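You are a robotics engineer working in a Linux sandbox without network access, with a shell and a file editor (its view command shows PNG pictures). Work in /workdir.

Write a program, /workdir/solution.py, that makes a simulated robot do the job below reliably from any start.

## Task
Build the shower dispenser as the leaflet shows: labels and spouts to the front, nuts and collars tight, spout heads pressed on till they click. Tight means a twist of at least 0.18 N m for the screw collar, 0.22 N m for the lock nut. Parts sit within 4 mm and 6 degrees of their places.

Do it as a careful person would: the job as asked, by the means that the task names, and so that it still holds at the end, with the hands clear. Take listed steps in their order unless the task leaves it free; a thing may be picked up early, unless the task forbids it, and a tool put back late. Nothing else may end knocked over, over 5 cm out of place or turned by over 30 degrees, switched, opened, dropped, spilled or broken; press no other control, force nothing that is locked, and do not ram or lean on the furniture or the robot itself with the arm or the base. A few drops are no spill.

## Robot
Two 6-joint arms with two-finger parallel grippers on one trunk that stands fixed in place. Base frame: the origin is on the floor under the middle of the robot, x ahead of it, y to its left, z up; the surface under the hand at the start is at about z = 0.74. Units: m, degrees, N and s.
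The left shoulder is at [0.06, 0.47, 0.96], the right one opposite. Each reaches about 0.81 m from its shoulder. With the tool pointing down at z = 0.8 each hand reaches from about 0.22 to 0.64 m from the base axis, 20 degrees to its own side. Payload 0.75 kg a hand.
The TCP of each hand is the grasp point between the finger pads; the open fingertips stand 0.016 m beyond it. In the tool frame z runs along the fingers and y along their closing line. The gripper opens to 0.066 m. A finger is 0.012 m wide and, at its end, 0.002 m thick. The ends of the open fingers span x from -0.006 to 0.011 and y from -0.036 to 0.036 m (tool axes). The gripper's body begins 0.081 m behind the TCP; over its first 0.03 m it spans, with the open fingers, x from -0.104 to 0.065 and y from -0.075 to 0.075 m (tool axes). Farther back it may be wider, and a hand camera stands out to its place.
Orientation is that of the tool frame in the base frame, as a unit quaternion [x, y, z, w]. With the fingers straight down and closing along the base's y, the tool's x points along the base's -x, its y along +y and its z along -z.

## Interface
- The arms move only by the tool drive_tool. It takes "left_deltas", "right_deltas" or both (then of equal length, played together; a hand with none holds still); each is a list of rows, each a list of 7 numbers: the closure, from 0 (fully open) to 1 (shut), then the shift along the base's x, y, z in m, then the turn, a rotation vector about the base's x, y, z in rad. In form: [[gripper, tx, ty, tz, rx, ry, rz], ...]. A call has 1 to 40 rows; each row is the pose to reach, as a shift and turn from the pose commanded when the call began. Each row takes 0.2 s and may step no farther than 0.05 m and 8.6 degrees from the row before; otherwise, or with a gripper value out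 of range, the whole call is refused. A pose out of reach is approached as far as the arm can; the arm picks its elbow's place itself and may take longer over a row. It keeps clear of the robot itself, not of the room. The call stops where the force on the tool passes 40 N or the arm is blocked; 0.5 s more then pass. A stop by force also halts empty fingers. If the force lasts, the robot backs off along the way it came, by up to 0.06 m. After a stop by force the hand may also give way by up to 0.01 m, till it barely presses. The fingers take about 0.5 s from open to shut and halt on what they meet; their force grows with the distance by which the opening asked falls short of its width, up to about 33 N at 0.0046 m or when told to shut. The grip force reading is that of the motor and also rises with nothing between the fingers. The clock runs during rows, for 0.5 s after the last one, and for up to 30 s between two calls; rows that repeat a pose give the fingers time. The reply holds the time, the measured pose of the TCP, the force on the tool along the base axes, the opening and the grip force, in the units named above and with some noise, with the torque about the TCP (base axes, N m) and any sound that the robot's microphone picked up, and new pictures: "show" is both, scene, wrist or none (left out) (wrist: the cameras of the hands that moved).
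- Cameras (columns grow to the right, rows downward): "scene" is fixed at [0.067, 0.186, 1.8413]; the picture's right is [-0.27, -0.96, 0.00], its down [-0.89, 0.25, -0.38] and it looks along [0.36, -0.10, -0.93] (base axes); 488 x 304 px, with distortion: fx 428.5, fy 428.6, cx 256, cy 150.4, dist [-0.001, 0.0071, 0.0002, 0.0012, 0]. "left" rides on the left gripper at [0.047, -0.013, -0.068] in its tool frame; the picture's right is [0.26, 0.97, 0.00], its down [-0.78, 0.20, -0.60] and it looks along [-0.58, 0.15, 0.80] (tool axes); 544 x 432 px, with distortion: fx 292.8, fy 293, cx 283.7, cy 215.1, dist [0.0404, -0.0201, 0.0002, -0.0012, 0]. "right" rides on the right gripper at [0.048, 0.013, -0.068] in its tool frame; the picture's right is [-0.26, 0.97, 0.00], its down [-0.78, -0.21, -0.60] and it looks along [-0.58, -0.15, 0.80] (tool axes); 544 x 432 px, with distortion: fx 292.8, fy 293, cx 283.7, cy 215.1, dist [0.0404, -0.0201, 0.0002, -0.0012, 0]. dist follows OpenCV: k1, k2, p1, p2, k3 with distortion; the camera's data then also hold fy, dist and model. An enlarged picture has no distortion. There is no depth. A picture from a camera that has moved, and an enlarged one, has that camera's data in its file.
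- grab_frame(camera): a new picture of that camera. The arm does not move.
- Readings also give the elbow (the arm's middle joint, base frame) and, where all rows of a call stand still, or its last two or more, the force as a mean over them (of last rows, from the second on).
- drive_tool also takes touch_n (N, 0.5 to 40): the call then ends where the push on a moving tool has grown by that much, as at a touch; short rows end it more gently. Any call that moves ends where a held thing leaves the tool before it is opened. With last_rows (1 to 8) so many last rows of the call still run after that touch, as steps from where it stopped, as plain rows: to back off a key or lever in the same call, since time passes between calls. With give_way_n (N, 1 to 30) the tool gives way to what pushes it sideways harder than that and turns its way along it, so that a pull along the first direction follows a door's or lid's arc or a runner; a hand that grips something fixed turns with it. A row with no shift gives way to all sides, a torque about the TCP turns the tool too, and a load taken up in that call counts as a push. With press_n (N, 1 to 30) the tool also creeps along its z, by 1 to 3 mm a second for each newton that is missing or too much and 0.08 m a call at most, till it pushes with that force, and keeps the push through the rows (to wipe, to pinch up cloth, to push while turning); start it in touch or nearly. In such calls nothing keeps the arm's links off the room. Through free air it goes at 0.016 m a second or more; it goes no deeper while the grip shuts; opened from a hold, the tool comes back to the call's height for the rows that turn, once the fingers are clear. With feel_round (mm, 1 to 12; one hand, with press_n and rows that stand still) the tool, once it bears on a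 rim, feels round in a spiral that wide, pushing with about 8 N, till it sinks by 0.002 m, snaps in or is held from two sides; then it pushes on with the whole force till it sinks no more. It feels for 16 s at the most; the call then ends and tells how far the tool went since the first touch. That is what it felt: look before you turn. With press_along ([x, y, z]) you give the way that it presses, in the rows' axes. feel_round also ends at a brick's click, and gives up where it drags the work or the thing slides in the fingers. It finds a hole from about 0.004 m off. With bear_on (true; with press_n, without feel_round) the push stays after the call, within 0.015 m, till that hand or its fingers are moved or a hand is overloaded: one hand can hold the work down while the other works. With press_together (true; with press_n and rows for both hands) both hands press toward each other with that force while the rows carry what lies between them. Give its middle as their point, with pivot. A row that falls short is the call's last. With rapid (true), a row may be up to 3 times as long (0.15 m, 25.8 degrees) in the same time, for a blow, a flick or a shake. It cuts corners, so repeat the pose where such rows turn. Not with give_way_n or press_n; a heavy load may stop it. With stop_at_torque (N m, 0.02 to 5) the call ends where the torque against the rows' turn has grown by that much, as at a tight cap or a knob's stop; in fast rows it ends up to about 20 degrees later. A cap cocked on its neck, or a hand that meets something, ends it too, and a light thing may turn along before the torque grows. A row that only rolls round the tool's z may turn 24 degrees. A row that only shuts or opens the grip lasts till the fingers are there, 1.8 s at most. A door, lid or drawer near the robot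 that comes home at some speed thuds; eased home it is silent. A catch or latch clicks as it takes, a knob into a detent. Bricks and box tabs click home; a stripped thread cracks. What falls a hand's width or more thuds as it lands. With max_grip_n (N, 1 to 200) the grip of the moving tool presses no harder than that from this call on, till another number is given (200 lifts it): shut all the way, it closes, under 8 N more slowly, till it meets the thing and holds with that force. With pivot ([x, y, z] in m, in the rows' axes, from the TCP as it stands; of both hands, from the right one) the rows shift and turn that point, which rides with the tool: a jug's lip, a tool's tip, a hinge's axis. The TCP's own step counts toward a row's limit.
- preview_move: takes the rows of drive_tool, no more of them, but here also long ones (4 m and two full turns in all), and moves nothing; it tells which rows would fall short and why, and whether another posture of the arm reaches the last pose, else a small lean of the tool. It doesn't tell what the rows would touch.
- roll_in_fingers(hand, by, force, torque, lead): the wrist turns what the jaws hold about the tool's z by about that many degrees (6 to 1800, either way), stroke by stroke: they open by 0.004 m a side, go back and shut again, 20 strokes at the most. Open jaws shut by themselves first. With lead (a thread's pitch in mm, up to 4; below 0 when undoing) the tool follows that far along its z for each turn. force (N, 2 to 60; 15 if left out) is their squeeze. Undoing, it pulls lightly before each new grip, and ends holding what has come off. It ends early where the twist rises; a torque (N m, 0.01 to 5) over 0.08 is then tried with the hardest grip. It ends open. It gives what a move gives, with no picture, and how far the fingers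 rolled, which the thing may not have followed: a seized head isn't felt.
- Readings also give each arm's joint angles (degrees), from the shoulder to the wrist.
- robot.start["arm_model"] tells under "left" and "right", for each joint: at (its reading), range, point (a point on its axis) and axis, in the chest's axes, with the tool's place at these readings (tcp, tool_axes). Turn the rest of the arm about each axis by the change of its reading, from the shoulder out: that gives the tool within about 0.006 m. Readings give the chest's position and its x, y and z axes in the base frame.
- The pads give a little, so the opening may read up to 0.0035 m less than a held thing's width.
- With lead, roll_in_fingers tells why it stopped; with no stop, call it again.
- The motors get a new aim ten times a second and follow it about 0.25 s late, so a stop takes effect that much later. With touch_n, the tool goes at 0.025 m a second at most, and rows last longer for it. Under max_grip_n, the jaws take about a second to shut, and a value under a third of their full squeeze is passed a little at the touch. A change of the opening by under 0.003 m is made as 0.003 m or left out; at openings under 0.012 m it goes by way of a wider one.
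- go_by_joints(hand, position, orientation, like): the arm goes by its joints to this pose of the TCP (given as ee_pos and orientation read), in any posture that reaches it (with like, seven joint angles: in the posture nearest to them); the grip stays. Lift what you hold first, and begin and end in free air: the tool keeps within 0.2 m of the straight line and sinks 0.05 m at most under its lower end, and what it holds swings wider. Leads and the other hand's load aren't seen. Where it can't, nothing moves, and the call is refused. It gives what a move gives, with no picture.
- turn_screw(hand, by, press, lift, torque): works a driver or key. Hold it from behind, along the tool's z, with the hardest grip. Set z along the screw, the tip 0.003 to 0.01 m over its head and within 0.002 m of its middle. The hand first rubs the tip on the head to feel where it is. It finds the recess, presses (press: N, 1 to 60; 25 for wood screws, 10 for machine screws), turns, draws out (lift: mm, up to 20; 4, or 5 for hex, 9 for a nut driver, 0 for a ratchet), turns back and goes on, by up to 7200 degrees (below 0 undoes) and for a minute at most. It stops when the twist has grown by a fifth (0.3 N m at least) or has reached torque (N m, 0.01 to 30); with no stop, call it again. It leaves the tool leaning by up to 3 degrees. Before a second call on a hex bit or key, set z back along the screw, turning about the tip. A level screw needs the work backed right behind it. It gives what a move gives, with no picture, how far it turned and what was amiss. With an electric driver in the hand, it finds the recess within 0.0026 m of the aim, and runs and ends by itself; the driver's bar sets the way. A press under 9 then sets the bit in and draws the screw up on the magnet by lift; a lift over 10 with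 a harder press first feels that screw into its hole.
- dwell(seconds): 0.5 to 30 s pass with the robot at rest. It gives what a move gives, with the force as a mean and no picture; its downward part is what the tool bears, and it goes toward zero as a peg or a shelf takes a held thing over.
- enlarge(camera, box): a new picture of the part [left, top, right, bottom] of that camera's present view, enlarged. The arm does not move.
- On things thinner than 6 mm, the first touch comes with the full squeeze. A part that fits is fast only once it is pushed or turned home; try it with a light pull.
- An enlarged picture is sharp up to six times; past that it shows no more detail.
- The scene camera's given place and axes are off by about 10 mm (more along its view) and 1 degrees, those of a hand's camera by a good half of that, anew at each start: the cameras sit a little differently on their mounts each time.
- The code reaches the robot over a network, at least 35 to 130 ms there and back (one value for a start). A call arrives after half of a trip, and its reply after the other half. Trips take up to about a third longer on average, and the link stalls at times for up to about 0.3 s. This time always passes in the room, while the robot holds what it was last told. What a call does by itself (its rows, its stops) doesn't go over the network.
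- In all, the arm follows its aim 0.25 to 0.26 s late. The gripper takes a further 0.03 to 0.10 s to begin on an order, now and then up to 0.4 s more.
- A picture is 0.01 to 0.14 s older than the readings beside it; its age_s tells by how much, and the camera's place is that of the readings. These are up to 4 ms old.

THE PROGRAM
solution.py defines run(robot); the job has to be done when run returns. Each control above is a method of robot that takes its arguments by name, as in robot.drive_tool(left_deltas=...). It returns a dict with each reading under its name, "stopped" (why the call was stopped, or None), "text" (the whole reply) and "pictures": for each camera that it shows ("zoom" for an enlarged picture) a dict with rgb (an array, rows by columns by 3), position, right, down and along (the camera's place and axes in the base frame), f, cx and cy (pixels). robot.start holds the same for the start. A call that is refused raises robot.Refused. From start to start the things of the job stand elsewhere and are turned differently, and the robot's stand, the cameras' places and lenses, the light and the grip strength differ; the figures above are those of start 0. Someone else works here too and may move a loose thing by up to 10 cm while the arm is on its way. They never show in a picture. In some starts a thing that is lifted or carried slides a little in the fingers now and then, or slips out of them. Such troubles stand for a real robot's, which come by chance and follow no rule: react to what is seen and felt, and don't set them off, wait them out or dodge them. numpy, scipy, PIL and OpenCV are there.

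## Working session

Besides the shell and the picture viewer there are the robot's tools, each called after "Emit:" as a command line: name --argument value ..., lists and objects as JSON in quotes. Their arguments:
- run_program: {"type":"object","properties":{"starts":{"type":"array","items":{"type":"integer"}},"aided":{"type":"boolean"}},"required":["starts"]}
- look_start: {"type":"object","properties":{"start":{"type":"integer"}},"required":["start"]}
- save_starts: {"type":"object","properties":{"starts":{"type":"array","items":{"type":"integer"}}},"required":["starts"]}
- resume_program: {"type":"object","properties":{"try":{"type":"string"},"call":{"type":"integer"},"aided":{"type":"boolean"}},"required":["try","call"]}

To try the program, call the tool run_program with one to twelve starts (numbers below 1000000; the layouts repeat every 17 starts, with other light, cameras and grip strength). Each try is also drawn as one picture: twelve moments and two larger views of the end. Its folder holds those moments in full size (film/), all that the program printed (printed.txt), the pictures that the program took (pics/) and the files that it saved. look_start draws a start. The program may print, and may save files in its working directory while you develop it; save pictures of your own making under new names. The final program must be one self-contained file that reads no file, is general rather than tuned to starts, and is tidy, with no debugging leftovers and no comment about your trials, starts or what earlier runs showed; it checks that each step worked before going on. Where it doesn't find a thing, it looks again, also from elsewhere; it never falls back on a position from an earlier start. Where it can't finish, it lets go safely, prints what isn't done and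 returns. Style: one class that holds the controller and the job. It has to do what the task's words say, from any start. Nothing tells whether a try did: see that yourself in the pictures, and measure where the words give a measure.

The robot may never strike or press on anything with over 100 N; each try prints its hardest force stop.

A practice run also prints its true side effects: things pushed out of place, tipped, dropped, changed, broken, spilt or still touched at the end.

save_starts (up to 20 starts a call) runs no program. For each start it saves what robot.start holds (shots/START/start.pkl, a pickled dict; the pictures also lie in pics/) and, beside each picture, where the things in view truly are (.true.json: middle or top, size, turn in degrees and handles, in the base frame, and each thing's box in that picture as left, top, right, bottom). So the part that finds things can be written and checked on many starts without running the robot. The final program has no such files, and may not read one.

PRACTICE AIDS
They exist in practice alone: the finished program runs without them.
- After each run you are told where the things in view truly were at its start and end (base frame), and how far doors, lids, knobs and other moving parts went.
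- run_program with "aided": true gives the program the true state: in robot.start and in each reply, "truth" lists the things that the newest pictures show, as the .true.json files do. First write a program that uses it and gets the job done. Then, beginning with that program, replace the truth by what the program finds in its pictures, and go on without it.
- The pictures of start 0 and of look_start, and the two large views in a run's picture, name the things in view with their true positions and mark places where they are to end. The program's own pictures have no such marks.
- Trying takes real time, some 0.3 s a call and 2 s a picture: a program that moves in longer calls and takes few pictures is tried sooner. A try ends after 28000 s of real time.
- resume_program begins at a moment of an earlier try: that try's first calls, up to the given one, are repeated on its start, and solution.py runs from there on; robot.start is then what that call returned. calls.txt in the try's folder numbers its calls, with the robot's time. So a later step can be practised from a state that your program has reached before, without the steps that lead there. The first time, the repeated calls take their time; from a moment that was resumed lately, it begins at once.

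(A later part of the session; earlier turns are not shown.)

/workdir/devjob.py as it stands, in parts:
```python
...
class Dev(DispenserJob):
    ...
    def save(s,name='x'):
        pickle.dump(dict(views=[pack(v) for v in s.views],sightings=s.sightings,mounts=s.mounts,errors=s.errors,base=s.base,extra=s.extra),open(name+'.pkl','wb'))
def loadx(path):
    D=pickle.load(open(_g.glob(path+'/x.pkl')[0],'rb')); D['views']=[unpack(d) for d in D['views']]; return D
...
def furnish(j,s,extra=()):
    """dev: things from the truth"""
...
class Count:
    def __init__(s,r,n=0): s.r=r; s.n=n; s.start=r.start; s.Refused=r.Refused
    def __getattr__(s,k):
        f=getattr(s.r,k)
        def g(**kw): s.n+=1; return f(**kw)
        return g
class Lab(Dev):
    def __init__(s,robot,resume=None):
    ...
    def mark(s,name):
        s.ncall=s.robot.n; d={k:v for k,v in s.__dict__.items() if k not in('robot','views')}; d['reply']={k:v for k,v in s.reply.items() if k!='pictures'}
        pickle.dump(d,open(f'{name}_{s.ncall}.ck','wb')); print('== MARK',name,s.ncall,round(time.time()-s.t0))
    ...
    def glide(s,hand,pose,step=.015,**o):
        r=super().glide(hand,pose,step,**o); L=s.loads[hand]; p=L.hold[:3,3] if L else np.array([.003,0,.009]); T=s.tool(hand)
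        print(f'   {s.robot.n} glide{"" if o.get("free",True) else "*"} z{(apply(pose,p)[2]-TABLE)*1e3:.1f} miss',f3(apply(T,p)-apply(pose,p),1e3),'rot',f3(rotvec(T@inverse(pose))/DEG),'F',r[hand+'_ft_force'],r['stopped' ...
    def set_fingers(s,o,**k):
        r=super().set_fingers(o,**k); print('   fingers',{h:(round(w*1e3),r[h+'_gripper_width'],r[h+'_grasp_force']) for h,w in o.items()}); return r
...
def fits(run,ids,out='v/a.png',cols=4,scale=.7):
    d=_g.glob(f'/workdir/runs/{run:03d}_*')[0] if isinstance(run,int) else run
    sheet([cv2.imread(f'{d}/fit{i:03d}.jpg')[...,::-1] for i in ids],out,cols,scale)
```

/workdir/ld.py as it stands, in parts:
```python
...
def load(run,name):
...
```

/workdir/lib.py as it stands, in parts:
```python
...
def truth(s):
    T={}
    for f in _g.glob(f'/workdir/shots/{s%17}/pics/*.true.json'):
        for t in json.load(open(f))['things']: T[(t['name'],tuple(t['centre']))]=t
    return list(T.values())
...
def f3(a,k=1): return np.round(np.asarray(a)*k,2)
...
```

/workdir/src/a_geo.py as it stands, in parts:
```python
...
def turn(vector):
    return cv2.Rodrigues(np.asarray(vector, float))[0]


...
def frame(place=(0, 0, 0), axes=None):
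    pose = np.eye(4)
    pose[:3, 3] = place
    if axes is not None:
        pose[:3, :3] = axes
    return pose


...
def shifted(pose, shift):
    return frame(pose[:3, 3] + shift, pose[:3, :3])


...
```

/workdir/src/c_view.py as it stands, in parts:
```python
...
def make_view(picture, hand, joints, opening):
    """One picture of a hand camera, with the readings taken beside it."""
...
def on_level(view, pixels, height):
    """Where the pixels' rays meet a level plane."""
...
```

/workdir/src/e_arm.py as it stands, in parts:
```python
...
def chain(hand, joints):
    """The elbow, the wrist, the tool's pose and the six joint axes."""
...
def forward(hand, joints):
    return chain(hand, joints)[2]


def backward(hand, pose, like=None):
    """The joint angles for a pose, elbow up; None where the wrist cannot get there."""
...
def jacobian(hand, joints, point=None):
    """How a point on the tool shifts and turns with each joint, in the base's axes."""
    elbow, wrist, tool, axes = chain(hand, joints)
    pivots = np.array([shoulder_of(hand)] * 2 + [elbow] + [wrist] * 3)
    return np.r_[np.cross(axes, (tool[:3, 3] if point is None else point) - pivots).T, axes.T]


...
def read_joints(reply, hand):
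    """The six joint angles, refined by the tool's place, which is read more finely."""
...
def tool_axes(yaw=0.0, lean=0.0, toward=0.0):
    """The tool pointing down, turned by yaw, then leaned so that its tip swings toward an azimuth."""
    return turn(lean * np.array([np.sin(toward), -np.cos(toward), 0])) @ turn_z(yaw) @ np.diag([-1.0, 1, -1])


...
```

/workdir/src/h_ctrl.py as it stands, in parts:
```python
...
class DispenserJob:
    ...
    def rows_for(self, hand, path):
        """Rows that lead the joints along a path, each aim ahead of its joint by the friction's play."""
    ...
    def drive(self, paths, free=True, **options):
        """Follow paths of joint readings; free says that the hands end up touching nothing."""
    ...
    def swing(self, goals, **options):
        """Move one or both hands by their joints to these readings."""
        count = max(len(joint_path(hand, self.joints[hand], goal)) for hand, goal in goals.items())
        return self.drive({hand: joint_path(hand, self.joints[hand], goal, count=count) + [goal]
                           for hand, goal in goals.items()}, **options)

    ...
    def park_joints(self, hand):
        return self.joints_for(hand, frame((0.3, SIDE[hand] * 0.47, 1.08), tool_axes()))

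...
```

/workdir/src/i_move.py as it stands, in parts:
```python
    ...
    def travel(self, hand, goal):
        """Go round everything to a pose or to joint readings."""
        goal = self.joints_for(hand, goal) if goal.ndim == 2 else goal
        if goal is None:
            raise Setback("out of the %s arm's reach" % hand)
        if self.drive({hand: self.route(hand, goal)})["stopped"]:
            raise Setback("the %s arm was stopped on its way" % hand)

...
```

```bash
cd /workdir; grep -v "glide " runs/010_start0/log.txt | grep -v fingers | cut -c1-150 | head -90; echo; sed -n 1,48p runs/010_start0/log.txt | grep -E "glide|fingers" | cut -c1-120
```

```text
== MARK start 1 2
drip pan l g2 lean0 az270>90 c0.6
  fit#1 drip pan rest share 0.66 n88 [-3.    0.   -0.94 -0.01 -0.02 -0.2 ]
  fit#2 drip pan held share 0.72 n47 [-0.01  0.16  0.12 -0.24 -0.36 -0.04]
  fit#3 drip pan held share 0.67 n48 [ 0.    0.01 -0.17 -0.04  0.02 -0.03]
   19 glide* z5.0 miss [-1.    1.33  4.36] rot [ 0.32 -0.04 -0.15] F [-5.8, 9.8, 9.0] 
   23 glide* z2.0 miss [0.31 0.1  7.22] rot [-0.25 -0.18  0.04] F [-5.3, 6.1, 11.0] 
   27 glide* z2.0 miss [ 1.31 -2.48  4.67] rot [-0.62 -0.42 -0.02] F [-1.4, 1.9, 5.5] 
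  fit#4 drip pan rest share 0.84 n76 [ 0.18  0.   -0.36  0.   -0.    0.25]
 result [ 0.18  0.   -0.36  0.    0.    0.25]
== MARK drip_pan 32 38
drip grid l g4 lean0 az270>90 c2.2
  fit#5 drip grid rest share 0.73 n145 [-2.79  1.3  -0.28 -0.01  0.01 -0.33]
  fit#6 drip grid held share 0.59 n62 [-0.82  0.05  0.14 -0.32  0.64 -0.  ]
  fit#7 drip grid held share 0.56 n62 [ 0.02  0.14  0.38  0.06 -0.21  0.06]
   52 glide* z17.0 miss [-0.4   0.45  0.9 ] rot [ 0.03  0.08 -0.09] F [0.4, -1.0, 2.0] 
   53 glide* z7.9 miss [ 0.13 -0.68  2.58] rot [-0.18 -0.05 -0.11] F [-1.4, 4.0, 4.8] 
   54 glide* z4.0 miss [ 0.38 -0.96  6.03] rot [-0.25 -0.19 -0.09] F [1.1, 0.1, 8.4] 
   59 glide* z4.0 miss [ 1.07 -0.83  5.96] rot [-0.5  -0.05 -0.02] F [-7.8, 10.1, 6.3] 
  fit#8 drip grid rest share 0.69 n135 [-1.79  0.33  0.59 -0.03 -0.    0.16]
 result [-1.79  0.33  0.59  0.    0.    0.16]
== MARK drip_grid 64 75
body wash sign l g5 lean-12 az90>90 c1.7
  fit#9 body wash sign rest share 0.57 n98 [-3.18 -1.03 -0.08 -0.03 -0.01 -0.52]
  fit#10 body wash sign held share 0.49 n76 [-0.12  0.14  0.28  0.96  0.43  0.95]
  fit#11 body wash sign held share 0.47 n76 [-0.16  0.13  0.26  0.03  0.26  0.1 ]
   80 glide* z29.0 miss [ 0.07 -1.63  2.58] rot [-0.27 -0.21  0.14] F [-1.7, 3.6, 2.6] 
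   81 glide* z22.0 miss [ 0.41 -1.92  2.78] rot [-0.38 -0.04  0.02] F [-0.6, -0.8, 3.3] 
  fit#12 body wash sign rest share 0.59 n88 [ 0.38 -0.53 -0.12 -0.   -0.01  0.67]
 result [ 0.38 -0.53 -0.12  0.    0.    0.67]
== MARK body_wash_sign 86 104
conditioner sign l g5 lean0 az90>90 c1.2
  fit#13 conditioner sign rest share 0.50 n107 [-3.29 -0.45 -0.19 -0.    0.    0.26]
  fit#14 conditioner sign held share 0.74 n77 [ 0.09 -0.13  0.89 -0.13  0.09 -0.31]
  fit#15 conditioner sign held share 0.52 n78 [ 0.16  0.12  0.2   0.23 -0.35  0.08]
   103 glide* z29.0 miss [ 2.38 -1.29  7.71] rot [-0.56 -0.51  0.09] F [4.2, -4.9, 12.4] 
   108 glide* z29.2 miss [0.25 0.29 7.17] rot [ 0.06 -0.16 -0.02] F [-8.1, 10.9, 9.6] 
   113 glide* z28.9 miss [0.36 0.08 7.84] rot [-0.36 -0.35 -0.01] F [-1.2, 2.1, 8.6] 
   118 glide* z29.2 miss [ 0.34 -0.95  1.65] rot [-0.4  -0.28 -0.15] F [-0.6, -0.4, 3.6] 
   119 glide* z22.0 miss [ 0.59 -0.52  1.72] rot [-0.13 -0.19 -0.08] F [-9.2, 11.5, 1.6] 
  fit#16 conditioner sign rest share 0.54 n99 [ 0.73 -1.43 -0.2   0.02 -0.01  0.14]
 result [ 0.73 -1.43 -0.2   0.    0.    0.14]
== MARK conditioner_sign 124 150
shampoo sign l g5 lean0 az90>90 c1.3
  fit#17 shampoo sign rest share 0.56 n110 [-1.38 -0.5  -0.16 -0.    0.01  0.15]
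  fit#18 shampoo sign held share 0.60 n77 [ 0.04 -0.2   0.53 -0.15 -0.   -0.04]
  fit#19 shampoo sign held share 0.56 n75 [-0.16  0.16 -0.61  0.57  1.46  0.25]
   138 glide* z29.0 miss [-0.37 -0.19 -0.17] rot [ 0.04  0.08 -0.  ] F [-0.7, 0.6, 3.6] 
   139 glide* z22.0 miss [ 0.33 -1.37  1.15] rot [-0.12 -0.08 -0.06] F [1.8, -0.7, 6.9] 
  fit#20 shampoo sign rest share 0.53 n98 [ 0.68 -1.51 -0.19  0.01 -0.   -0.07]
 result [ 0.68 -1.51 -0.19  0.    0.   -0.07]
== MARK shampoo_sign 144 174
body wash flask l g26 lean20 az300>300 c1.8
  fit#21 body wash flask rest share 0.43 n156 [-1.79  1.6  -1.18 -0.14 -0.    2.21]
  fit#22 body wash flask held share 0.37 n132 [-0.08  0.74  0.65 -0.29 -0.57  0.06]
  fit#23 body wash flask held share 0.44 n133 [-0.59  0.27  1.11  0.54  0.76  0.7 ]
   163 glide* z29.0 miss [-0.85  1.11 -4.52] rot [-0.06 -0.12  0.02] F [7.1, -9.1, 1.7] 
   164 glide* z14.5 miss [ 3.03 -5.62 10.34] rot [-1.13 -0.76 -0.09] F [-10.4, 14.0, 0.3] 
   169 glide* z17.3 miss [-0.21  0.17  0.71] rot [ 0.04 -0.1  -0.03] F [1.7, -2.8, 1.6] 
   170 glide* z8.0 miss [-0.19 -0.24  2.31] rot [-0.03 -0.03 -0.17] F [1.4, -2.9, 2.9] 
   171 glide* z2.0 miss [-0.24 -0.82  3.84] rot [-0.28 -0.03 -0.14] F [-4.1, 4.1, 2.4] 
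  fit#24 body wash flask rest share 0.48 n148 [-0.03  0.2  -0.18 -0.14  0.06 -0.2 ]
 result [-0.03  0.2  -0.18  0.    0.   -0.2 ]
== MARK body_wash_flask 176 219
conditioner flask l g26 lean10 az330>330 c1.5
  fit#25 conditioner flask rest share 0.54 n140 [-3.09  3.55 -0.52  0.03 -0.12  0.66]
  fit#26 conditioner flask held share 0.49 n126 [-0.86  0.41  0.61  0.19 -0.29  0.41]
  fit#27 conditioner flask held share 0.69 n126 [ 0.18  0.12 -0.24 -0.03 -0.12  0.04]
   193 glide* z29.0 miss [ 0.68 -0.25 -0.82] rot [-0.37  0.13  0.18] F [-3.5, 4.0, 1.0] 
   194 glide* z18.2 miss [ 0.58  0.17 -0.39] rot [-0.4  -0.06  0.17] F [1.4, -0.7, 2.8] 
   195 glide* z7.8 miss [-0.04  0.33 -0.02] rot [-0.41 -0.04  0.06] F [0.2, 0.0, 3.1] 
  fit#28 conditioner flask rest share 0.52 n152 [-0.5  -0.16  0.04 -0.01 -0.08  1.07]
 result [-0.5  -0.16  0.04  0.    0.    1.07]
== MARK conditioner_flask 200 248
shampoo flask l g26 lean10 az45>45 c1.5
  fit#29 shampoo flask rest share 0.57 n183 [-3.49 -2.03 -0.93  0.18 -0.03 -0.35]
  fit#30 shampoo flask held share 0.46 n166 [ 0.65 -0.4   0.1   0.05 -0.51  0.12]
  fit#31 shampoo flask held share 0.42 n167 [-0.57  0.08  0.98 -0.03  0.27  0.78]
   217 glide* z29.0 miss [0.15 0.04 0.2 ] rot [-0.14 -0.06 -0.18] F [0.8, -1.3, 3.3] 
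   218 glide* z19.2 miss [0.78 1.   0.83] rot [ 0.   -0.24 -0.22] F [2.0, -0.5, 2.8] 
   219 glide* z10.0 miss [-0.14  0.4   0.91] rot [ 0.07 -0.02 -0.32] F [0.4, -0.6, 3.2] 
   220 glide* z2.0 miss [-0.22 -0.41  2.78] rot [-0.12 -0.1  -0.45] F [3.4, -2.5, 7.5] 
  fit#32 shampoo flask rest share 0.58 n148 [-0.47 -0.31 -0.21  0.05 -0.02  1.06]
 result [-0.47 -0.31 -0.21  0.    0.    1.06]
== MARK shampoo_flask 225 284
locking yoke l g48 lean10 az270>270 c1.3
  fit#33 locking yoke rest share 0.82 n159 [-5.65 -0.32  0.59 -0.23  0.01 -0.04]
  fit#34 locking yoke held share 0.72 n151 [-0.25  0.23 -0.44  0.64 -0.73  0.04]
  fit#35 locking yoke held share 0.71 n150 [ 0.23 -0.11 -0.31 -0.22  0.13 -0.03]
   243 glide* z130.3 miss [-0.83  0.37  0.67] rot [ 0.21 -0.18 -0.12] F [1.2, -1.5, 1.1] 

   fingers {'left': (18, 0.0188, 0.1)}
   5 glide z40.1 miss [-0.76  0.51 -1.38] rot [-0.09 -0.1  -0.14] F [1.9, 0.5, 3.6] 
   6 glide z15.1 miss [ 2.72 -0.99 -0.79] rot [ 0.06 -0.2  -0.36] F [-3.7, 3.9, 4.0] 
   7 glide z15.1 miss [-0.1  -0.47  0.16] rot [-0.06 -0.2   0.02] F [6.1, -2.8, -4.8] 
   fingers {'left': (0, 0.0017, 32.6)}
   9 glide z10.7 miss [0.93 0.37 0.7 ] rot [ 0.1  -0.16 -0.23] F [-0.8, -0.4, -5.8] 
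   15 glide z15.0 miss [ 0.57  0.8  -0.51] rot [0.1  0.04 0.34] F [-6.9, 9.3, 2.6] 
   16 glide z15.0 miss [-0.01  0.98 -0.98] rot [0.07 0.12 0.19] F [6.5, -9.0, -4.3] 
   17 glide z15.0 miss [ 0.95 -0.11  0.11] rot [-0.07 -0.06  0.13] F [1.8, -2.1, -5.1] 
   18 glide z15.0 miss [0.48 0.84 0.29] rot [ 0.26 -0.07 -0.04] F [5.6, -6.6, -3.6] 
   19 glide* z5.0 miss [-1.    1.33  4.36] rot [ 0.32 -0.04 -0.15] F [-5.8, 9.8, 9.0] 
   20 glide z11.9 miss [-1.57 -0.41 -0.35] rot [ 0.13  0.15 -0.18] F [-0.9, 0.6, -5.2] 
   21 glide z11.9 miss [-0.46  0.12 -1.13] rot [ 0.05 -0.   -0.14] F [7.1, -10.7, -4.7] 
   22 glide z11.9 miss [-0.45 -0.14  0.38] rot [0.05 0.22 0.03] F [1.6, -2.0, -3.9] 
   23 glide* z2.0 miss [0.31 0.1  7.22] rot [-0.25 -0.18  0.04] F [-5.3, 6.1, 11.0] 
   24 glide z11.7 miss [ 0.61  1.98 -1.11] rot [0.48 0.17 0.2 ] F [1.7, -1.7, -5.7] 
   25 glide z11.7 miss [ 0.4   1.34 -0.69] rot [0.33 0.18 0.04] F [6.0, -8.5, -5.9] 
   26 glide z11.7 miss [ 0.24 -0.24  0.24] rot [-0.16  0.06  0.09] F [6.6, -9.3, -5.5] 
   27 glide* z2.0 miss [ 1.31 -2.48  4.67] rot [-0.62 -0.42 -0.02] F [-1.4, 1.9, 5.5] 
   fingers {'left': (14, 0.0139, 0.1)}
   30 glide z51.5 miss [ 0.7  -1.12  0.76] rot [-0.32 -0.24 -0.02] F [0.9, -0.5, -5.1] 
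   31 glide z92.3 miss [-0.88 -1.36  0.47] rot [ 0.07 -0.16 -0.  ] F [2.5, -2.4, -5.7] 
   fingers {'left': (20, 0.0197, 0.1)}
   37 glide z46.7 miss [-0.56 -0.39 -2.7 ] rot [-0.2   0.37  0.03] F [1.6, -1.0, 4.5] 
   38 glide z21.7 miss [-0.12 -1.25 -1.12] rot [-0.    0.02 -0.01] F [1.1, -0.7, 3.3] 
   39 glide z21.7 miss [ 0.93 -0.86  1.32] rot [-0.14 -0.54  0.14] F [2.6, -4.4, -5.8] 
   40 glide z21.7 miss [ 0.46 -0.4  -0.87] rot [ 0.01  0.09 -0.32] F [-4.8, 3.0, 2.4] 
   fingers {'left': (0, 0.0049, 33.1)}
   42 glide z12.7 miss [ 0.99 -0.23  1.5 ] rot [-0.03 -0.27 -0.37] F [4.7, -1.6, -6.3] 
   48 glide z27.0 miss [-0.89 -0.15  0.24] rot [ 0.28 -0.18  0.12] F [-0.2, -0.5, 2.2] 
   49 glide z27.0 miss [-0.68  0.33 -0.57] rot [ 0.28 -0.2   0.05] F [-0.7, -0.8, 3.5] 
   50 glide z27.0 miss [ 0.6   0.41 -1.68] rot [-0.09  0.31 -0.04] F [-5.7, 8.0, 1.9] 
   51 glide z27.0 miss [-0.35  0.27 -1.07] rot [0.09 0.34 0.09] F [7.5, -8.7, -4.1] 
   52 glide* z17.0 miss [-0.4   0.45  0.9 ] rot [ 0.03  0.08 -0.09] F [0.4, -1.0, 2.0] 
   53 glide* z7.9 miss [ 0.13 -0.68  2.58] rot [-0.18 -0.05 -0.11] F [-1.4, 4.0, 4.8] 
   54 glide* z4.0 miss [ 0.38 -0.96  6.03] rot [-0.25 -0.19 -0.09] F [1.1, 0.1, 8.4] 
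```

```bash
cd /workdir; python -c "
exec(open('/workdir/devjob.py').read())
fits(10,[1,2,3,4,5,7,9,11,21,23,34,35],scale=.72)"
```

```text
(no output)
```

View /workdir/v/a.png

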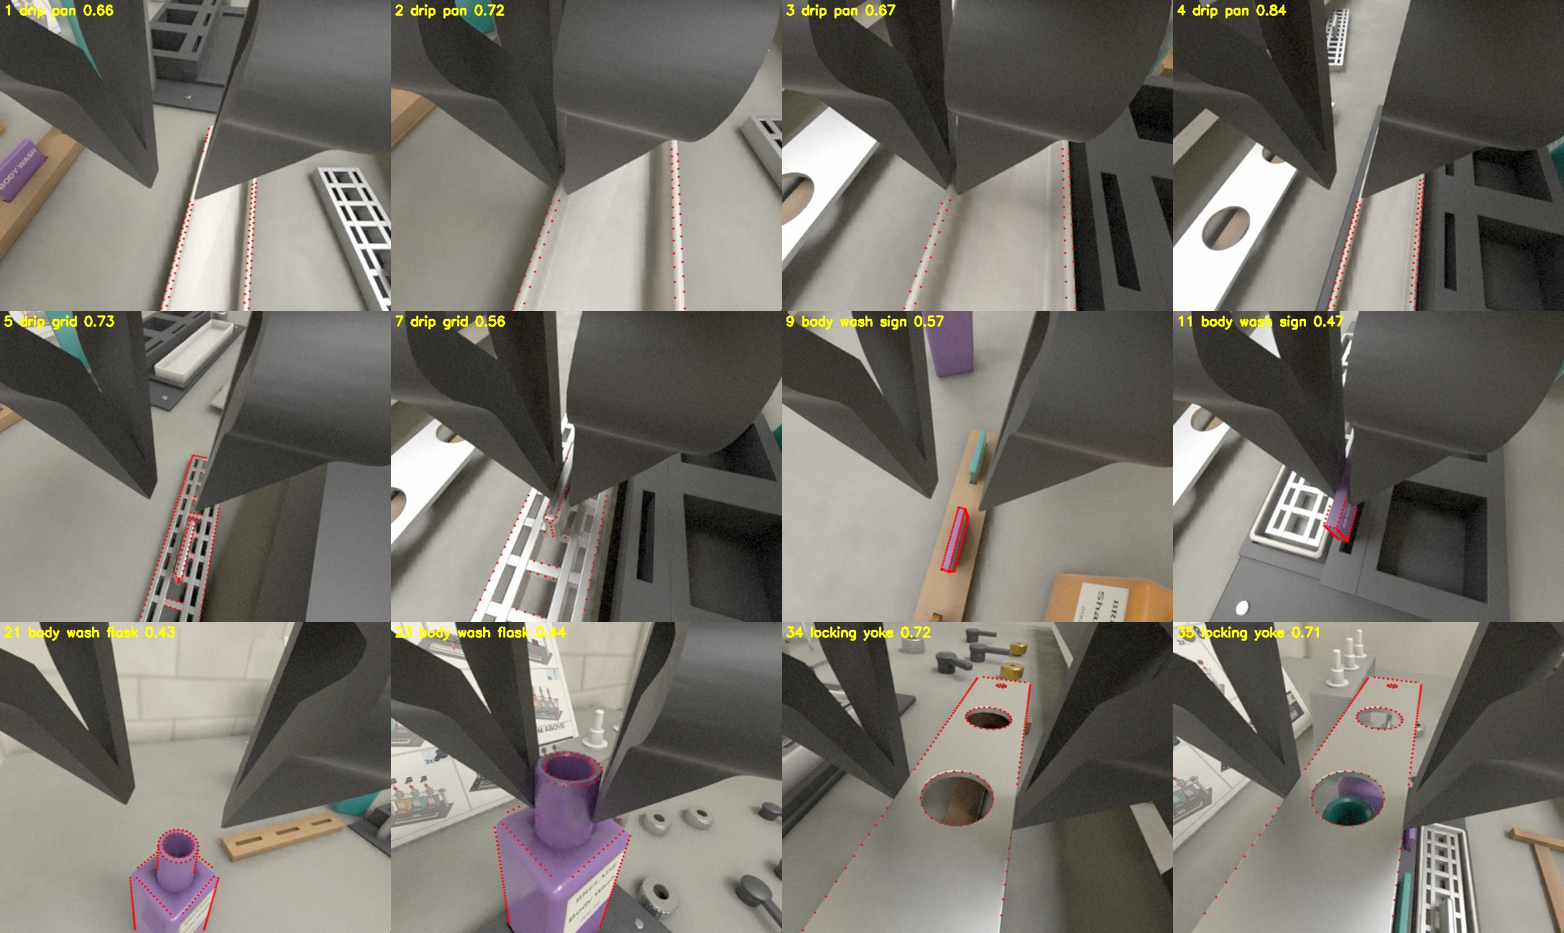

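```bash
cd /workdir; sed -n '/body wash flask l/,/MARK body_wash_flask/p' runs/010_start0/log.txt | grep glide | cut -c1-110 | sed -n 4,14p; tail -12 runs/010_start0/log.txt | cut -c1-110; ls runs/010_start0/*.ck | tail -1; python - <<'E'
exec(open('/workdir/devjob.py').read())
st=pickle.load(open('shots/0/start.pkl','rb')); p=st['pictures']['scene']; v=make_view(p,'s',None,.066); v.camera=frame(p['position'],np.c_[p['right'],p['down'],p['along']])
im=cv2.resize(gam(p['rgb'])[110:220,320:450],None,fx=6,fy=6,interpolation=cv2.INTER_CUBIC); cv2.imwrite('v/a.png',im[...,::-1])
print(f3(on_level(v,[[336.5,155.5],[390.5,137]],.75),1e3), [t['box'] for t in truth(0) if 'collar' in t['name']])
pickle.dump(v,open('v/sv.pkl','wb'))
E
```

```text
   152 glide z117.8 miss [-0.32 -0.7  -2.11] rot [-0.19  0.28 -0.3 ] F [0.9, -1.2, 3.9] 
   154 glide z13.2 miss [0.12 0.73 0.97] rot [-0.01  0.23 -0.34] F [0.0, 1.1, -5.7] 
   159 glide z39.0 miss [ 0.37  1.97 -3.61] rot [0.57 0.01 0.08] F [13.3, -15.8, 1.5] 
   160 glide z39.0 miss [-0.19  1.51 -3.48] rot [0.24 0.38 0.05] F [6.1, -7.2, -2.2] 
   161 glide z39.0 miss [ 1.02  2.44 -3.44] rot [0.4  0.17 0.12] F [11.9, -14.1, -0.9] 
   162 glide z39.0 miss [-0.2   0.99 -0.05] rot [0.11 0.02 0.16] F [11.7, -14.3, -0.8] 
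   163 glide* z29.0 miss [-0.85  1.11 -4.52] rot [-0.06 -0.12  0.02] F [7.1, -9.1, 1.7] 
   164 glide* z14.5 miss [ 3.03 -5.62 10.34] rot [-1.13 -0.76 -0.09] F [-10.4, 14.0, 0.3] 
   165 glide z27.3 miss [-0.7   0.36 -4.43] rot [-0.1  -0.11  0.13] F [-5.5, 6.3, -3.1] 
   166 glide z27.3 miss [-0.07 -0.28  4.89] rot [-0.22  0.04  0.09] F [-11.4, 13.8, -2.1] 
   167 glide z27.3 miss [-0.44  0.24  1.48] rot [ 0.23 -0.05 -0.19] F [-9.8, 12.9, -1.0] 
   240 glide z140.3 miss [-1.15 -1.48 -0.65] rot [-0.18  0.34 -0.05] F [7.6, -8.8, -3.6] 
   241 glide z140.3 miss [-0.7   0.27 -1.68] rot [-0.1   0.38 -0.17] F [13.1, -14.6, -2.2] 
   242 glide z140.3 miss [-0.06  0.21  1.51] rot [ 0.04  0.12 -0.13] F [0.9, 1.0, -6.0] 
   243 glide* z130.3 miss [-0.83  0.37  0.67] rot [ 0.21 -0.18 -0.12] F [1.2, -1.5, 1.1] 
   244 glide* z121.0 miss [-1.05  0.59  1.78] rot [-0.09 -0.17 -0.29] F [1.2, -1.1, 2.0] 
   245 glide* z112.7 miss [-0.53  1.5   1.4 ] rot [-0.08 -0.06  0.08] F [-3.3, 4.3, 1.4] 
   fingers {'left': (56, 0.0563, 0.1)}
   248 glide z147.9 miss [ 0.54 -0.23  1.55] rot [-0.14  0.05  0.17] F [1.5, -1.9, -5.5] 
   249 glide z188.9 miss [-1.9  -0.49 -0.24] rot [-0.1  -0.01 -0.18] F [0.4, -1.1, -3.6] 
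  fit#36 locking yoke rest share 0.83 n136 [-0.47  1.89  0.1  -0.08  0.01  0.23]
 result [-0.47  1.89  0.1   0.    0.    0.23]
== MARK locking_yoke 250 318
runs/010_start0/start_1.ckTraceback (most recent call last):
  File "<stdin>", line 4, in <module>
KeyError: 'box'
```

View /workdir/v/a.png

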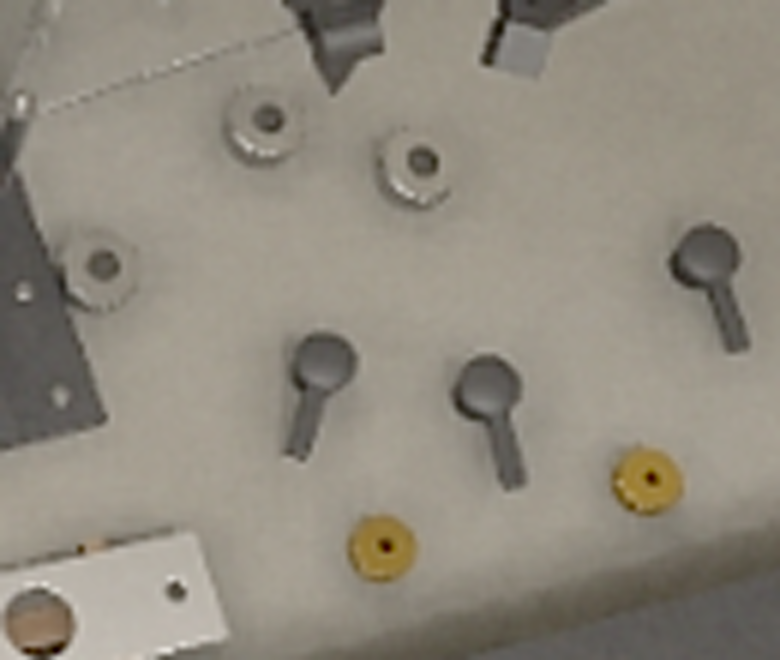

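```bash
cd /workdir; sed -n '3,6p' runs/010_start0/calls.txt | cut -c1-250; python - <<'E'
exec(open('/workdir/devjob.py').read())
v=pickle.load(open('v/sv.pkl','rb')); px=np.array([(103,265),(423,160),(268,118),(325,360),(488,383),(708,253),(737,345),(385,545),(651,477)])/6-.5+(320,110)
P=on_level(v,px,.758)[:,:2]; off=np.mean([np.array([.391,-.139])-P[0],np.array([.4,-.295])-P[1]],0); print(f3(off,1e3),f3(P+off,1e3).round().tolist())
E
python - <<'E'
p='/workdir/devjob.py'; s=open(p).read()
s=s.replace('''        def g(**kw): s.n+=1; return f(**kw)''','''        def g(**kw):
            s.n+=1; r=f(**kw)
            s.rec.append((s.n,k,kw,{a:b for a,b in r.items() if a!='pictures'})); return r''').replace("s.r=r; s.n=n;","s.r=r; s.n=n; s.rec=[(n,'start',{},{a:b for a,b in r.start.items() if a not in('pictures','arm_model')})];")
s=s.replace("base=s.base,extra=s.extra)","base=s.base,extra=s.extra,rec=getattr(s.robot,'rec',None))")
open(p,'w').write(s)
E
cat > solution.py <<'E'
exec(open('/workdir/devjob.py').read())
def run(robot):
    j=Lab(robot)
    j.mounts,j.errors,j.base,j.sightings=pickle.load(open('/workdir/cal0.pkl','rb'))
    try:
        j.swing({h:j.park_joints(h) for h in HANDS})
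        furnish(j,0); j.mark('start'); rng=np.random.default_rng(1); h='right'
        j.set_fingers({h:0})
        for P,lean in (((.36,-.47),0),((.62,-.47),20),((.70,-.47),45)):
            M=frame((*P,.78),tool_axes(0,lean*DEG,0)); j.travel(h,M)
            for k in range(14): j.glide(h,shifted(M,rng.normal(0,.004,3)),.004)
            for z in (.765,.755,.748,.74,.73,.72,.71,.72,.735,.75,.78): j.glide(h,frame((*P,z),M[:3,:3]),.003,free=False)
            j.glide(h,frame((*P,.74),M[:3,:3]),.003,free=False,touch_n=4)
            for k in range(3): j.glide(h,shifted(M,rng.normal(0,.004,3)),.004)
    finally: j.save()
E
```

```text
3 9.1 s drive_tool
4 9.2 s grab_frame
5 10.8 s drive_tool
6 12.1 s drive_toolTraceback (most recent call last):
  File "<stdin>", line 2, in <module>
FileNotFoundError: [Errno 2] No such file or directory: 'v/sv.pkl'
```

Emit:
run_program --starts '[0]'

```text
start 0: the program crashed; ended at 101 s after 62 calls; force stops 10, the hardest at 46 N; side effects: none; picture: runs/011_start0/film.png
truly, at the start (base frame, m): shampoo flask middle [0.588, 0.272, 0.805], turned -104.0 degrees; shampoo sign middle [0.489, 0.234, 0.761], turned -92.0 degrees; pump insert middle [0.506, -0.152, 0.824], turned -86.0 degrees; conditioner flask middle [0.513, 0.137, 0.805], turned -35.0 degrees; conditioner sign middle [0.495, 0.374, 0.761], turned -92.0 degrees; pump insert middle [0.51, -0.212, 0.824], turned -86.0 degrees; body wash flask middle [0.433, 0.513, 0.805], turned -67.0 degrees; body wash sign middle [0.492, 0.304, 0.761], turned -92.0 degrees; pump insert middle [0.514, -0.271, 0.824], turned -86.0 degrees; locking yoke middle [0.251, 0.011, 0.754], turned -93.0 degrees; drip pan middle [0.34, 0.317, 0.749], turned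 -92.0 degrees; drip grid middle [0.226, 0.327, 0.754], turned -77.0 degrees; screw collar middle [0.391, -0.139, 0.749], turned -87.0 degrees; spout head middle [0.311, -0.209, 0.751], turned -127.0 degrees; screw collar middle [0.4, -0.295, 0.749], turned -59.0 degrees; spout head middle [0.278, -0.281, 0.751], turned -98.0 degrees
truly, at the end (base frame, m): shampoo flask middle [0.588, 0.272, 0.805], turned -104.0 degrees; shampoo sign middle [0.489, 0.234, 0.761], turned -92.0 degrees; pump insert middle [0.506, -0.152, 0.824], turned -86.0 degrees; conditioner flask middle [0.513, 0.137, 0.805], turned -35.0 degrees; conditioner sign middle [0.495, 0.374, 0.761], turned -92.0 degrees; pump insert middle [0.51, -0.212, 0.824], turned -86.0 degrees; body wash flask middle [0.433, 0.513, 0.805], turned -67.0 degrees; body wash sign middle [0.492, 0.304, 0.761], turned -92.0 degrees; pump insert middle [0.514, -0.271, 0.824], turned -86.0 degrees; locking yoke middle [0.251, 0.011, 0.754], turned -93.0 degrees; drip pan middle [0.34, 0.317, 0.749], turned -92.0 degrees; drip grid middle [0.226, 0.327, 0.754], turned -77.0 degrees; screw collar middle [0.391, -0.139, 0.749], turned -87.0 degrees; spout head middle [0.311, -0.209, 0.751], turned -127.0 degrees; screw collar middle [0.4, -0.295, 0.749], turned -59.0 degrees; spout head middle [0.278, -0.281, 0.751], turned -98.0 degrees
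Traceback (most recent call last):
  File "solution.py", line 10, in run
    M=frame((*P,.78),tool_axes(0,lean*DEG,0)); j.travel(h,M)
                                               ~~~~~~~~^^^^^
  File "SRC", line 1060, in travel
    raise Setback("out of the %s arm's reach" % hand)
<run_path>.Setback: out of the right arm's reach
```

```bash
cd /workdir; cat > m16.py <<'E'
exec(open('/workdir/devjob.py').read())
D=loadx(sys.argv[1]); rec=D['rec']; h=sys.argv[2]
q=read_joints(rec[0][3],h); C=forward(h,q); last=q
L=[l for l in open(sys.argv[1]+'/log.txt') if 'glide' in l]; Z={int(l.split()[0]):l.split()[2] for l in L}
for n,k,kw,r in rec[1:]:
    if k!='drive_tool' or h+'_deltas' not in kw: continue
    row=np.array(kw[h+'_deltas'][-1]); C=frame(C[:3,3]+row[1:4],turn(row[4:])@C[:3,:3]); q=read_joints(r,h); a=backward(h,C,q)
    F=np.array(r[h+'_ft_force']); el,wr,T,ax=chain(h,q); tau=jacobian(h,q,wr)[:3,:3].T@F
    print(n,Z.get(n),'z',round((T[2,3]-.74)*1e3,1),'lag',None if a is None else f3((a-q)/DEG),'F',F,'M',r[h+'_moment'],'tau',f3(tau),(r['stopped'] or '')[:70])
    if r['stopped'] and n<int(sys.argv[3]): print(r['text'][:600])
E
python m16.py runs/011_start0 right 26 | cut -c1-420 | sed -n '1,3p;9,52p'
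```

```text
1 None z 343.8 lag [ 0.01 -0.57  1.49 -1.08 -0.83  0.3 ] F [6.3 1.6 3.2] M [0.06, -0.09, -0.09] tau [ 0.34  1.29 -0.81] 
2 None z 343.3 lag [-0.01 -0.49  1.31 -0.59 -0.8   0.2 ] F [ 6.6 -0.1  4.4] M [0.08, 0.06, 0.02] tau [-0.06  1.09 -1.16] 
3 None z 40.3 lag [ 0.11  2.21 -0.73 -2.07 -0.78  2.08] F [2.2 1.3 3.2] M [-0.02, 0.08, -0.03] tau [ 0.38 -0.91 -1.08] 
9 z29.8 z 37.7 lag [ 0.89  1.31 -1.13 -2.04 -0.09  2.48] F [-6.  -1.5  2.9] M [-0.01, -0.05, 0.08] tau [-0.42 -0.98  1.07] 
10 z31.0 z 42.5 lag [ 0.28  0.44 -0.31 -1.73 -0.34  2.11] F [ 6.2  0.9 -6.6] M [0.05, -0.06, -0.12] tau [ 0.24  2.09 -0.51] 
11 z35.0 z 44.0 lag [ 1.04  0.19 -1.1  -1.89  0.07  2.59] F [-0.1 -0.8 -6. ] M [-0.05, -0.13, 0.18] tau [-0.24  1.79  1.01] 
12 z30.3 z 40.7 lag [-0.07  0.46 -0.22 -2.1  -0.67  1.75] F [ 8.2  1.4 -5.3] M [0.01, 0.12, -0.14] tau [ 0.4   1.7  -1.27] 
13 z31.9 z 40.2 lag [ 0.81  1.5  -0.94 -2.02 -0.42  2.43] F [-6.5 -0.1  1.6] M [-0.01, -0.07, 0.15] tau [ 0.   -0.61  1.39] 
14 z29.5 z 37.7 lag [ 0.22  1.38 -1.01 -2.06 -0.28  2.15] F [-6.4  0.5  2.5] M [0.02, -0.12, 0.03] tau [ 0.16 -0.88  1.21] 
15 z33.7 z 44.9 lag [ 0.47  0.26 -0.76 -1.4  -0.43  1.72] F [ 1.1 -1.  -5.4] M [0.04, -0.11, 0.06] tau [-0.32  1.69  0.65] 
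16 z31.7 z 41.0 lag [ 0.22  0.58 -0.64 -1.51 -0.2   1.82] F [ 7.1  1.4 -5.8] M [-0.05, 0.11, -0.05] tau [ 0.43  1.85 -0.88] 
17 z28.3 z 36.5 lag [ 0.9   1.75 -1.47 -1.89 -0.09  2.45] F [-5.9 -1.6  3.4] M [-0.04, 0.05, 0.15] tau [-0.48 -1.11  0.97] 
18 z16.0 z 25.4 lag [ 0.97  1.61 -1.17 -2.42 -0.15  2.86] F [-3.  -0.9  4.4] M [0.03, 0.09, 0.04] tau [-0.26 -1.34  0.13] 
19 z6.0 z 16.0 lag [ 0.91  1.89 -0.62 -2.23 -0.36  2.9 ] F [ 2.5 -0.9 13.1] M [0.0, 0.41, 0.0] tau [-0.28 -3.94 -2.49] 
20 z-1.0 z 15.7 lag [ 0.87  3.2  -0.74 -2.24 -1.53  2.91] F [-7.9 -1.6 34.3] M [-0.04, 0.8, 0.0] tau [ -0.44 -10.24  -2.69] 
21 z-9.0 z 16.2 lag [ 1.38  4.8  -0.62 -2.28 -3.23  2.94] F [0.  0.6 7.5] M [-0.03, 0.33, -0.09] tau [ 0.18 -2.25 -1.06] stopped in row 6 (right hand): the force on the tool passed its limit 
t: 32.3
left_ee_pos: [0.2978, 0.4626, 1.0855]
left_orientation: [0.009, 0.999, -0.03, 0.01]
left_ft_force: [2.0, 0.3, 1.2]
left_moment: [0.01, 0.11, -0.01]
left_gripper_width: 0.0661
left_grasp_force: 0.0
left_joint angles: [-1.1, -23.5, 0.0, 108.5, 3.4, 93.9, -1.9]
left_elbow: [-0.0051, 0.469, 1.2591]
right_ee_pos: [0.3697, -0.4706, 0.7562]
right_orientation: [-0.026, 0.999, -0.008, 0.023]
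right_ft_force: [0.0, 0.6, 7.5]
right_moment: [-0.03, 0.33, -0.09]
right_gripper_width: 0.0
right_grasp_force: 0.0
right_joint angles: [0.5, 20.3, 0.0, 131.8, -2.1, 25.3, -0.7]
right_elbow: [0.22, -0.4689, 
22 z-19.0 z 16.3 lag [ 2.12 10.74 -1.89 -2.62 -7.45  3.66] F [0.8 1.  6.9] M [-0.09, 0.32, -0.02] tau [ 0.3  -2.07 -1.18] stopped in row 5 (right hand): the force on the tool passed its limit 
t: 33.7
left_ee_pos: [0.2978, 0.4626, 1.0854]
left_orientation: [0.009, 0.999, -0.03, 0.01]
left_ft_force: [1.7, -0.8, 2.0]
left_moment: [0.05, 0.09, -0.03]
left_gripper_width: 0.0661
left_grasp_force: 0.0
left_joint angles: [-1.1, -23.5, 0.0, 108.5, 3.4, 93.9, -1.9]
left_elbow: [-0.0051, 0.469, 1.2591]
right_ee_pos: [0.3696, -0.4704, 0.7563]
right_orientation: [-0.03, 0.999, -0.01, 0.025]
right_ft_force: [0.8, 1.0, 6.9]
right_moment: [-0.09, 0.32, -0.02]
```

```bash
cd /workdir; python m16.py runs/011_start0 right 0 | cut -c1-150 | sed -n '31,60p'; grep glide runs/011_start0/log.txt | cut -c1-70 | sed -n '27,43p'
```

```text
31 z29.0 z 37.3 lag [  4.35  49.37 -20.93  15.15 -23.92 -12.66] F [-4.4 -1.4  4. ] M [-0.05, 0.14, 0.14] tau [-0.4  -1.27  0.49] 
32 z32.3 z 43.3 lag [  4.03  48.08 -19.2   15.93 -25.56 -13.77] F [-0.7 -1.6 -6.1] M [0.04, -0.11, 0.05] tau [-0.47  1.82  1.19] 
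33 None z 38.8 lag [  2.18  37.58 -24.86   2.93  -9.12  -2.5 ] F [-10.7   0.6   2.6] M [0.03, -0.12, 0.07] tau [ 0.39 -1.33  1.23] 
34 z28.5 z 37.0 lag [  2.83  35.22 -21.79   2.45 -10.8   -2.11] F [13.1  0.  -5.7] M [0.01, 0.14, 0.03] tau [-0.14  2.81 -0.96] 
35 z34.2 z 47.8 lag [  2.03  34.28 -20.75   2.69 -11.26  -2.69] F [-2.4  0.1 -5.3] M [0.06, -0.12, -0.16] tau [0.07 2.59 1.72] 
36 z29.3 z 39.6 lag [  2.15  37.7  -24.74   2.98  -8.55  -2.82] F [2.7 0.3 2.2] M [0.05, 0.16, -0.09] tau [ 0.14 -1.06 -1.01] 
37 z26.6 z 38.7 lag [  2.73  37.45 -25.28   2.64  -8.37  -2.36] F [-11.3  -0.4   3.2] M [-0.02, -0.12, 0.01] tau [-0.09 -1.61  1.2 ] 
38 z28.6 z 38.3 lag [  2.61  34.73 -21.28   2.83 -10.58  -2.69] F [13.2  0.8 -5.5] M [-0.03, 0.15, -0.05] tau [ 0.25  2.72 -1.03] 
39 z23.9 z 37.6 lag [  2.74  37.28 -25.13   2.4   -8.38  -2.14] F [-10.7  -1.3   3.4] M [0.0, -0.13, 0.07] tau [-0.52 -1.69  1.06] 
40 z29.3 z 40.3 lag [  2.63  34.22 -21.41   2.53 -10.78  -2.4 ] F [ 2.1 -1.1 -6. ] M [-0.01, -0.11, -0.06] tau [-0.57  2.97  1.11] 
41 z31.5 z 44.6 lag [  2.07  34.52 -20.31   2.7  -11.38  -2.69] F [12.5  0.8 -5. ] M [0.01, 0.16, -0.04] tau [ 0.23  2.55 -0.98] 
42 z24.6 z 38.1 lag [  2.01  37.41 -25.43   2.98  -8.29  -2.92] F [-9.8 -0.8  2.7] M [-0.03, 0.08, 0.0] tau [-0.31 -1.36  1.05] 
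43 z33.6 z 45.7 lag [  2.13  34.29 -20.05   2.89 -11.3   -2.56] F [12.6  0.8 -5.7] M [-0.02, -0.13, -0.05] tau [ 0.31  2.94 -0.76] 
44 z25.7 z 39.1 lag [  2.13  37.58 -24.49   3.    -8.89  -3.  ] F [-0.7  1.   4.1] M [0.0, 0.1, -0.05] tau [ 0.49 -2.02 -0.87] 
45 z28.0 z 40.3 lag [  2.87  37.23 -24.99   2.01  -8.52  -1.58] F [-11.6  -0.5   3.4] M [0.05, -0.14, 0.07] tau [-0.14 -1.74  1.17] 
46 z32.4 z 43.4 lag [  2.84  34.65 -20.95   2.1  -10.81  -1.46] F [11.  -0.4 -5.1] M [0.01, -0.14, 0.02] tau [-0.31  2.59 -0.66] 
47 z30.1 z 44.5 lag [  2.15  37.09 -24.27   2.86  -9.18  -2.59] F [-8.1 -0.4  3. ] M [0.06, 0.14, 0.05] tau [-0.11 -1.55  0.64] 
48 z15.5 z 28.5 lag [  2.06  38.5  -26.73   2.97  -7.56  -3.11] F [2.2 0.5 3.6] M [-0.01, 0.13, -0.06] tau [ 0.22 -1.78 -1.26] 
49 z5.5 z 21.5 lag [  2.08  39.83 -29.15   3.06  -6.39  -3.2 ] F [-6.4  1.1  8.9] M [0.01, 0.36, -0.04] tau [ 0.61 -4.28 -0.93] 
50 z-1.5 z 21.2 lag [  2.08  40.79 -31.06   3.14  -5.68  -3.32] F [-20.1   1.3  18.4] M [-0.07, 0.61, -0.1] tau [ 0.84 -8.73 -0.65] 
51 z-9.5 z 21.1 lag [  2.01  42.17 -32.68   3.75  -4.71  -3.77] F [-16.9  -0.3  24.4] M [0.02, 0.94, 0.05] tau [  0.04 -11.75  -2.67] 
52 z-19.5 z 22.1 lag [  1.98  44.86 -35.32   4.01  -3.76  -4.09] F [-4.4  0.3  3.4] M [0.0, 0.01, -0.02] tau [ 0.2 -1.6  0. ] stopped in row 11 (right
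53 z-29.5 z 22.0 lag [  1.62  56.98 -52.87   4.42   3.94  -4.71] F [-3.5  0.8  2.8] M [-0.02, -0.04, -0.03] tau [ 0.43 -1.32 -0.02] stopped in row 10 
54 z-39.5 z 22.1 lag None F [-4.1 -0.1  4.4] M [0.02, -0.03, -0.04] tau [-0.01 -2.1  -0.29] stopped in row 12 (right hand): the force on the tool pass
55 z-29.5 z 22.2 lag None F [-4.7  0.3  4.7] M [0.05, 0.02, 0.0] tau [ 0.19 -2.23 -0.25] stopped in row 14 (right hand): the force on the tool passed 
56 z-14.5 z 21.4 lag None F [-10.2  -0.1  22.7] M [0.09, 0.16, 0.02] tau [  0.05 -11.02  -3.49] 
57 z0.5 z 21.7 lag None F [ 1.5  1.6 14.1] M [0.08, -0.49, -0.07] tau [ 0.78 -7.01 -3.63] 
58 z30.5 z 37.9 lag None F [12.2  0.5 -6.1] M [0.02, -0.11, 0.06] tau [ 0.14  3.03 -0.67] 
59 z-9.5 z 22.5 lag None F [ 0.8  1.  -2.3] M [-0.02, -0.09, 0.0] tau [0.48 1.12 0.4 ] stopped in row 5 (right hand): the force on the tool changed by
60 z21.5 z 32.6 lag None F [ 9.9 -0.4 -5.9] M [-0.02, -0.14, 0.01] tau [-0.31  2.87 -0.35] 
   30 glide z30.6 miss [ 1.53 -0.92  3.01] rot [-0.23 -0.49  0.1 ] F [
   31 glide z29.0 miss [-0.19 -1.52 -0.92] rot [-0.01  0.02  0.15] F [
   32 glide z32.3 miss [-0.74  0.11  1.72] rot [-0.18  0.01 -0.02] F [
   34 glide z28.5 miss [-1.53 -0.56 -3.8 ] rot [ 0.16  0.6  -0.22] F [
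   35 glide z34.2 miss [-0.35  2.16  1.3 ] rot [ 0.18 -0.04 -0.14] F [
   36 glide z29.3 miss [-1.88 -0.17 -2.05] rot [-0.01 -0.07 -0.1 ] F [
   37 glide z26.6 miss [ 0.94 -1.08 -0.32] rot [-0.07 -0.13 -0.12] F [
   38 glide z28.6 miss [ 1.29  1.5  -2.77] rot [ 0.1  -0.05  0.07] F [
   39 glide z23.9 miss [ 0.64 -1.02  1.24] rot [ 0.04 -0.16 -0.08] F [
   40 glide z29.3 miss [-0.05 -0.   -1.42] rot [-0.1   0.28 -0.15] F [
   41 glide z31.5 miss [-0.08  1.22  0.71] rot [ 0.16 -0.09 -0.03] F [
   42 glide z24.6 miss [-1.2   0.18  1.16] rot [-0.08 -0.   -0.05] F [
   43 glide z33.6 miss [ 1.03 -0.4  -0.26] rot [-0.1   0.12  0.17] F [
   44 glide z25.7 miss [-1.11 -0.35  0.98] rot [ 0.06  0.03 -0.16] F [
   45 glide z28.0 miss [ 0.04 -1.66  0.04] rot [ 0.13 -0.03  0.16] F [
   46 glide z32.4 miss [-0.83 -0.67 -1.37] rot [-0.1   0.25  0.09] F [
   47 glide z30.1 miss [0.08 0.31 1.93] rot [ 0.08 -0.07 -0.56] F [-8.
```

```bash
cd /workdir; python - <<'E'
exec(open('/workdir/devjob.py').read())
st=pickle.load(open('shots/0/start.pkl','rb')); p=st['pictures']['scene']; v=make_view(p,'s',None,.066); v.camera=frame(p['position'],np.c_[p['right'],p['down'],p['along']])
px=np.array([(103,265),(423,160),(268,118),(325,360),(488,383),(708,253),(737,345),(385,545),(651,477)])/6-.5+(320,110)
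P=on_level(v,px,.758)[:,:2]; off=np.mean([np.array([.391,-.139])-P[0],np.array([.4,-.295])-P[1]],0); print(f3(off,1e3),f3(P+off,1e3).round().tolist())
print([(t['name'],t['centre']) for t in truth(0) if t['name'].split()[-1] in('collar','head','nut')])
p='/workdir/devjob.py'; s=open(p).read()
s=s.replace('''    def set_fingers(s,o,**k):''','''    def drive(s,paths,free=True,**o):
        b={h:(s.joints[h].copy(),s.aims[h].copy(),s.rows_for(h,paths[h])[1]) for h in paths}; r=super().drive(paths,free,**o)
        for h in paths: s.moves.append(dict(n=s.robot.n,hand=h,q0=b[h][0],aim0=b[h][1],aim=b[h][2],path=np.array(paths[h]),q=s.joints[h].copy(),after=s.aims[h].copy(),free=free,stopped=r['stopped'],F=r[h+'_ft_force'],M=r[h+'_moment'],load=s.loads[h] and s.loads[h].part.name))
        return r
    moves=[]
    def set_fingers(s,o,**k):''').replace("rec=getattr(s.robot,'rec',None))","rec=getattr(s.robot,'rec',None),moves=getattr(s,'moves',None))")
open(p,'w').write(s)
E
```

```text
[-28.11   5.21] [[391.0, -137.0], [400.0, -297.0], [439.0, -236.0], [321.0, -217.0], [291.0, -282.0], [322.0, -403.0], [277.0, -396.0], [235.0, -210.0], [231.0, -334.0]]
[('screw collar', [0.391, -0.139, 0.749]), ('spout head', [0.311, -0.209, 0.751]), ('screw collar', [0.4, -0.295, 0.749]), ('spout head', [0.278, -0.281, 0.751])]
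```

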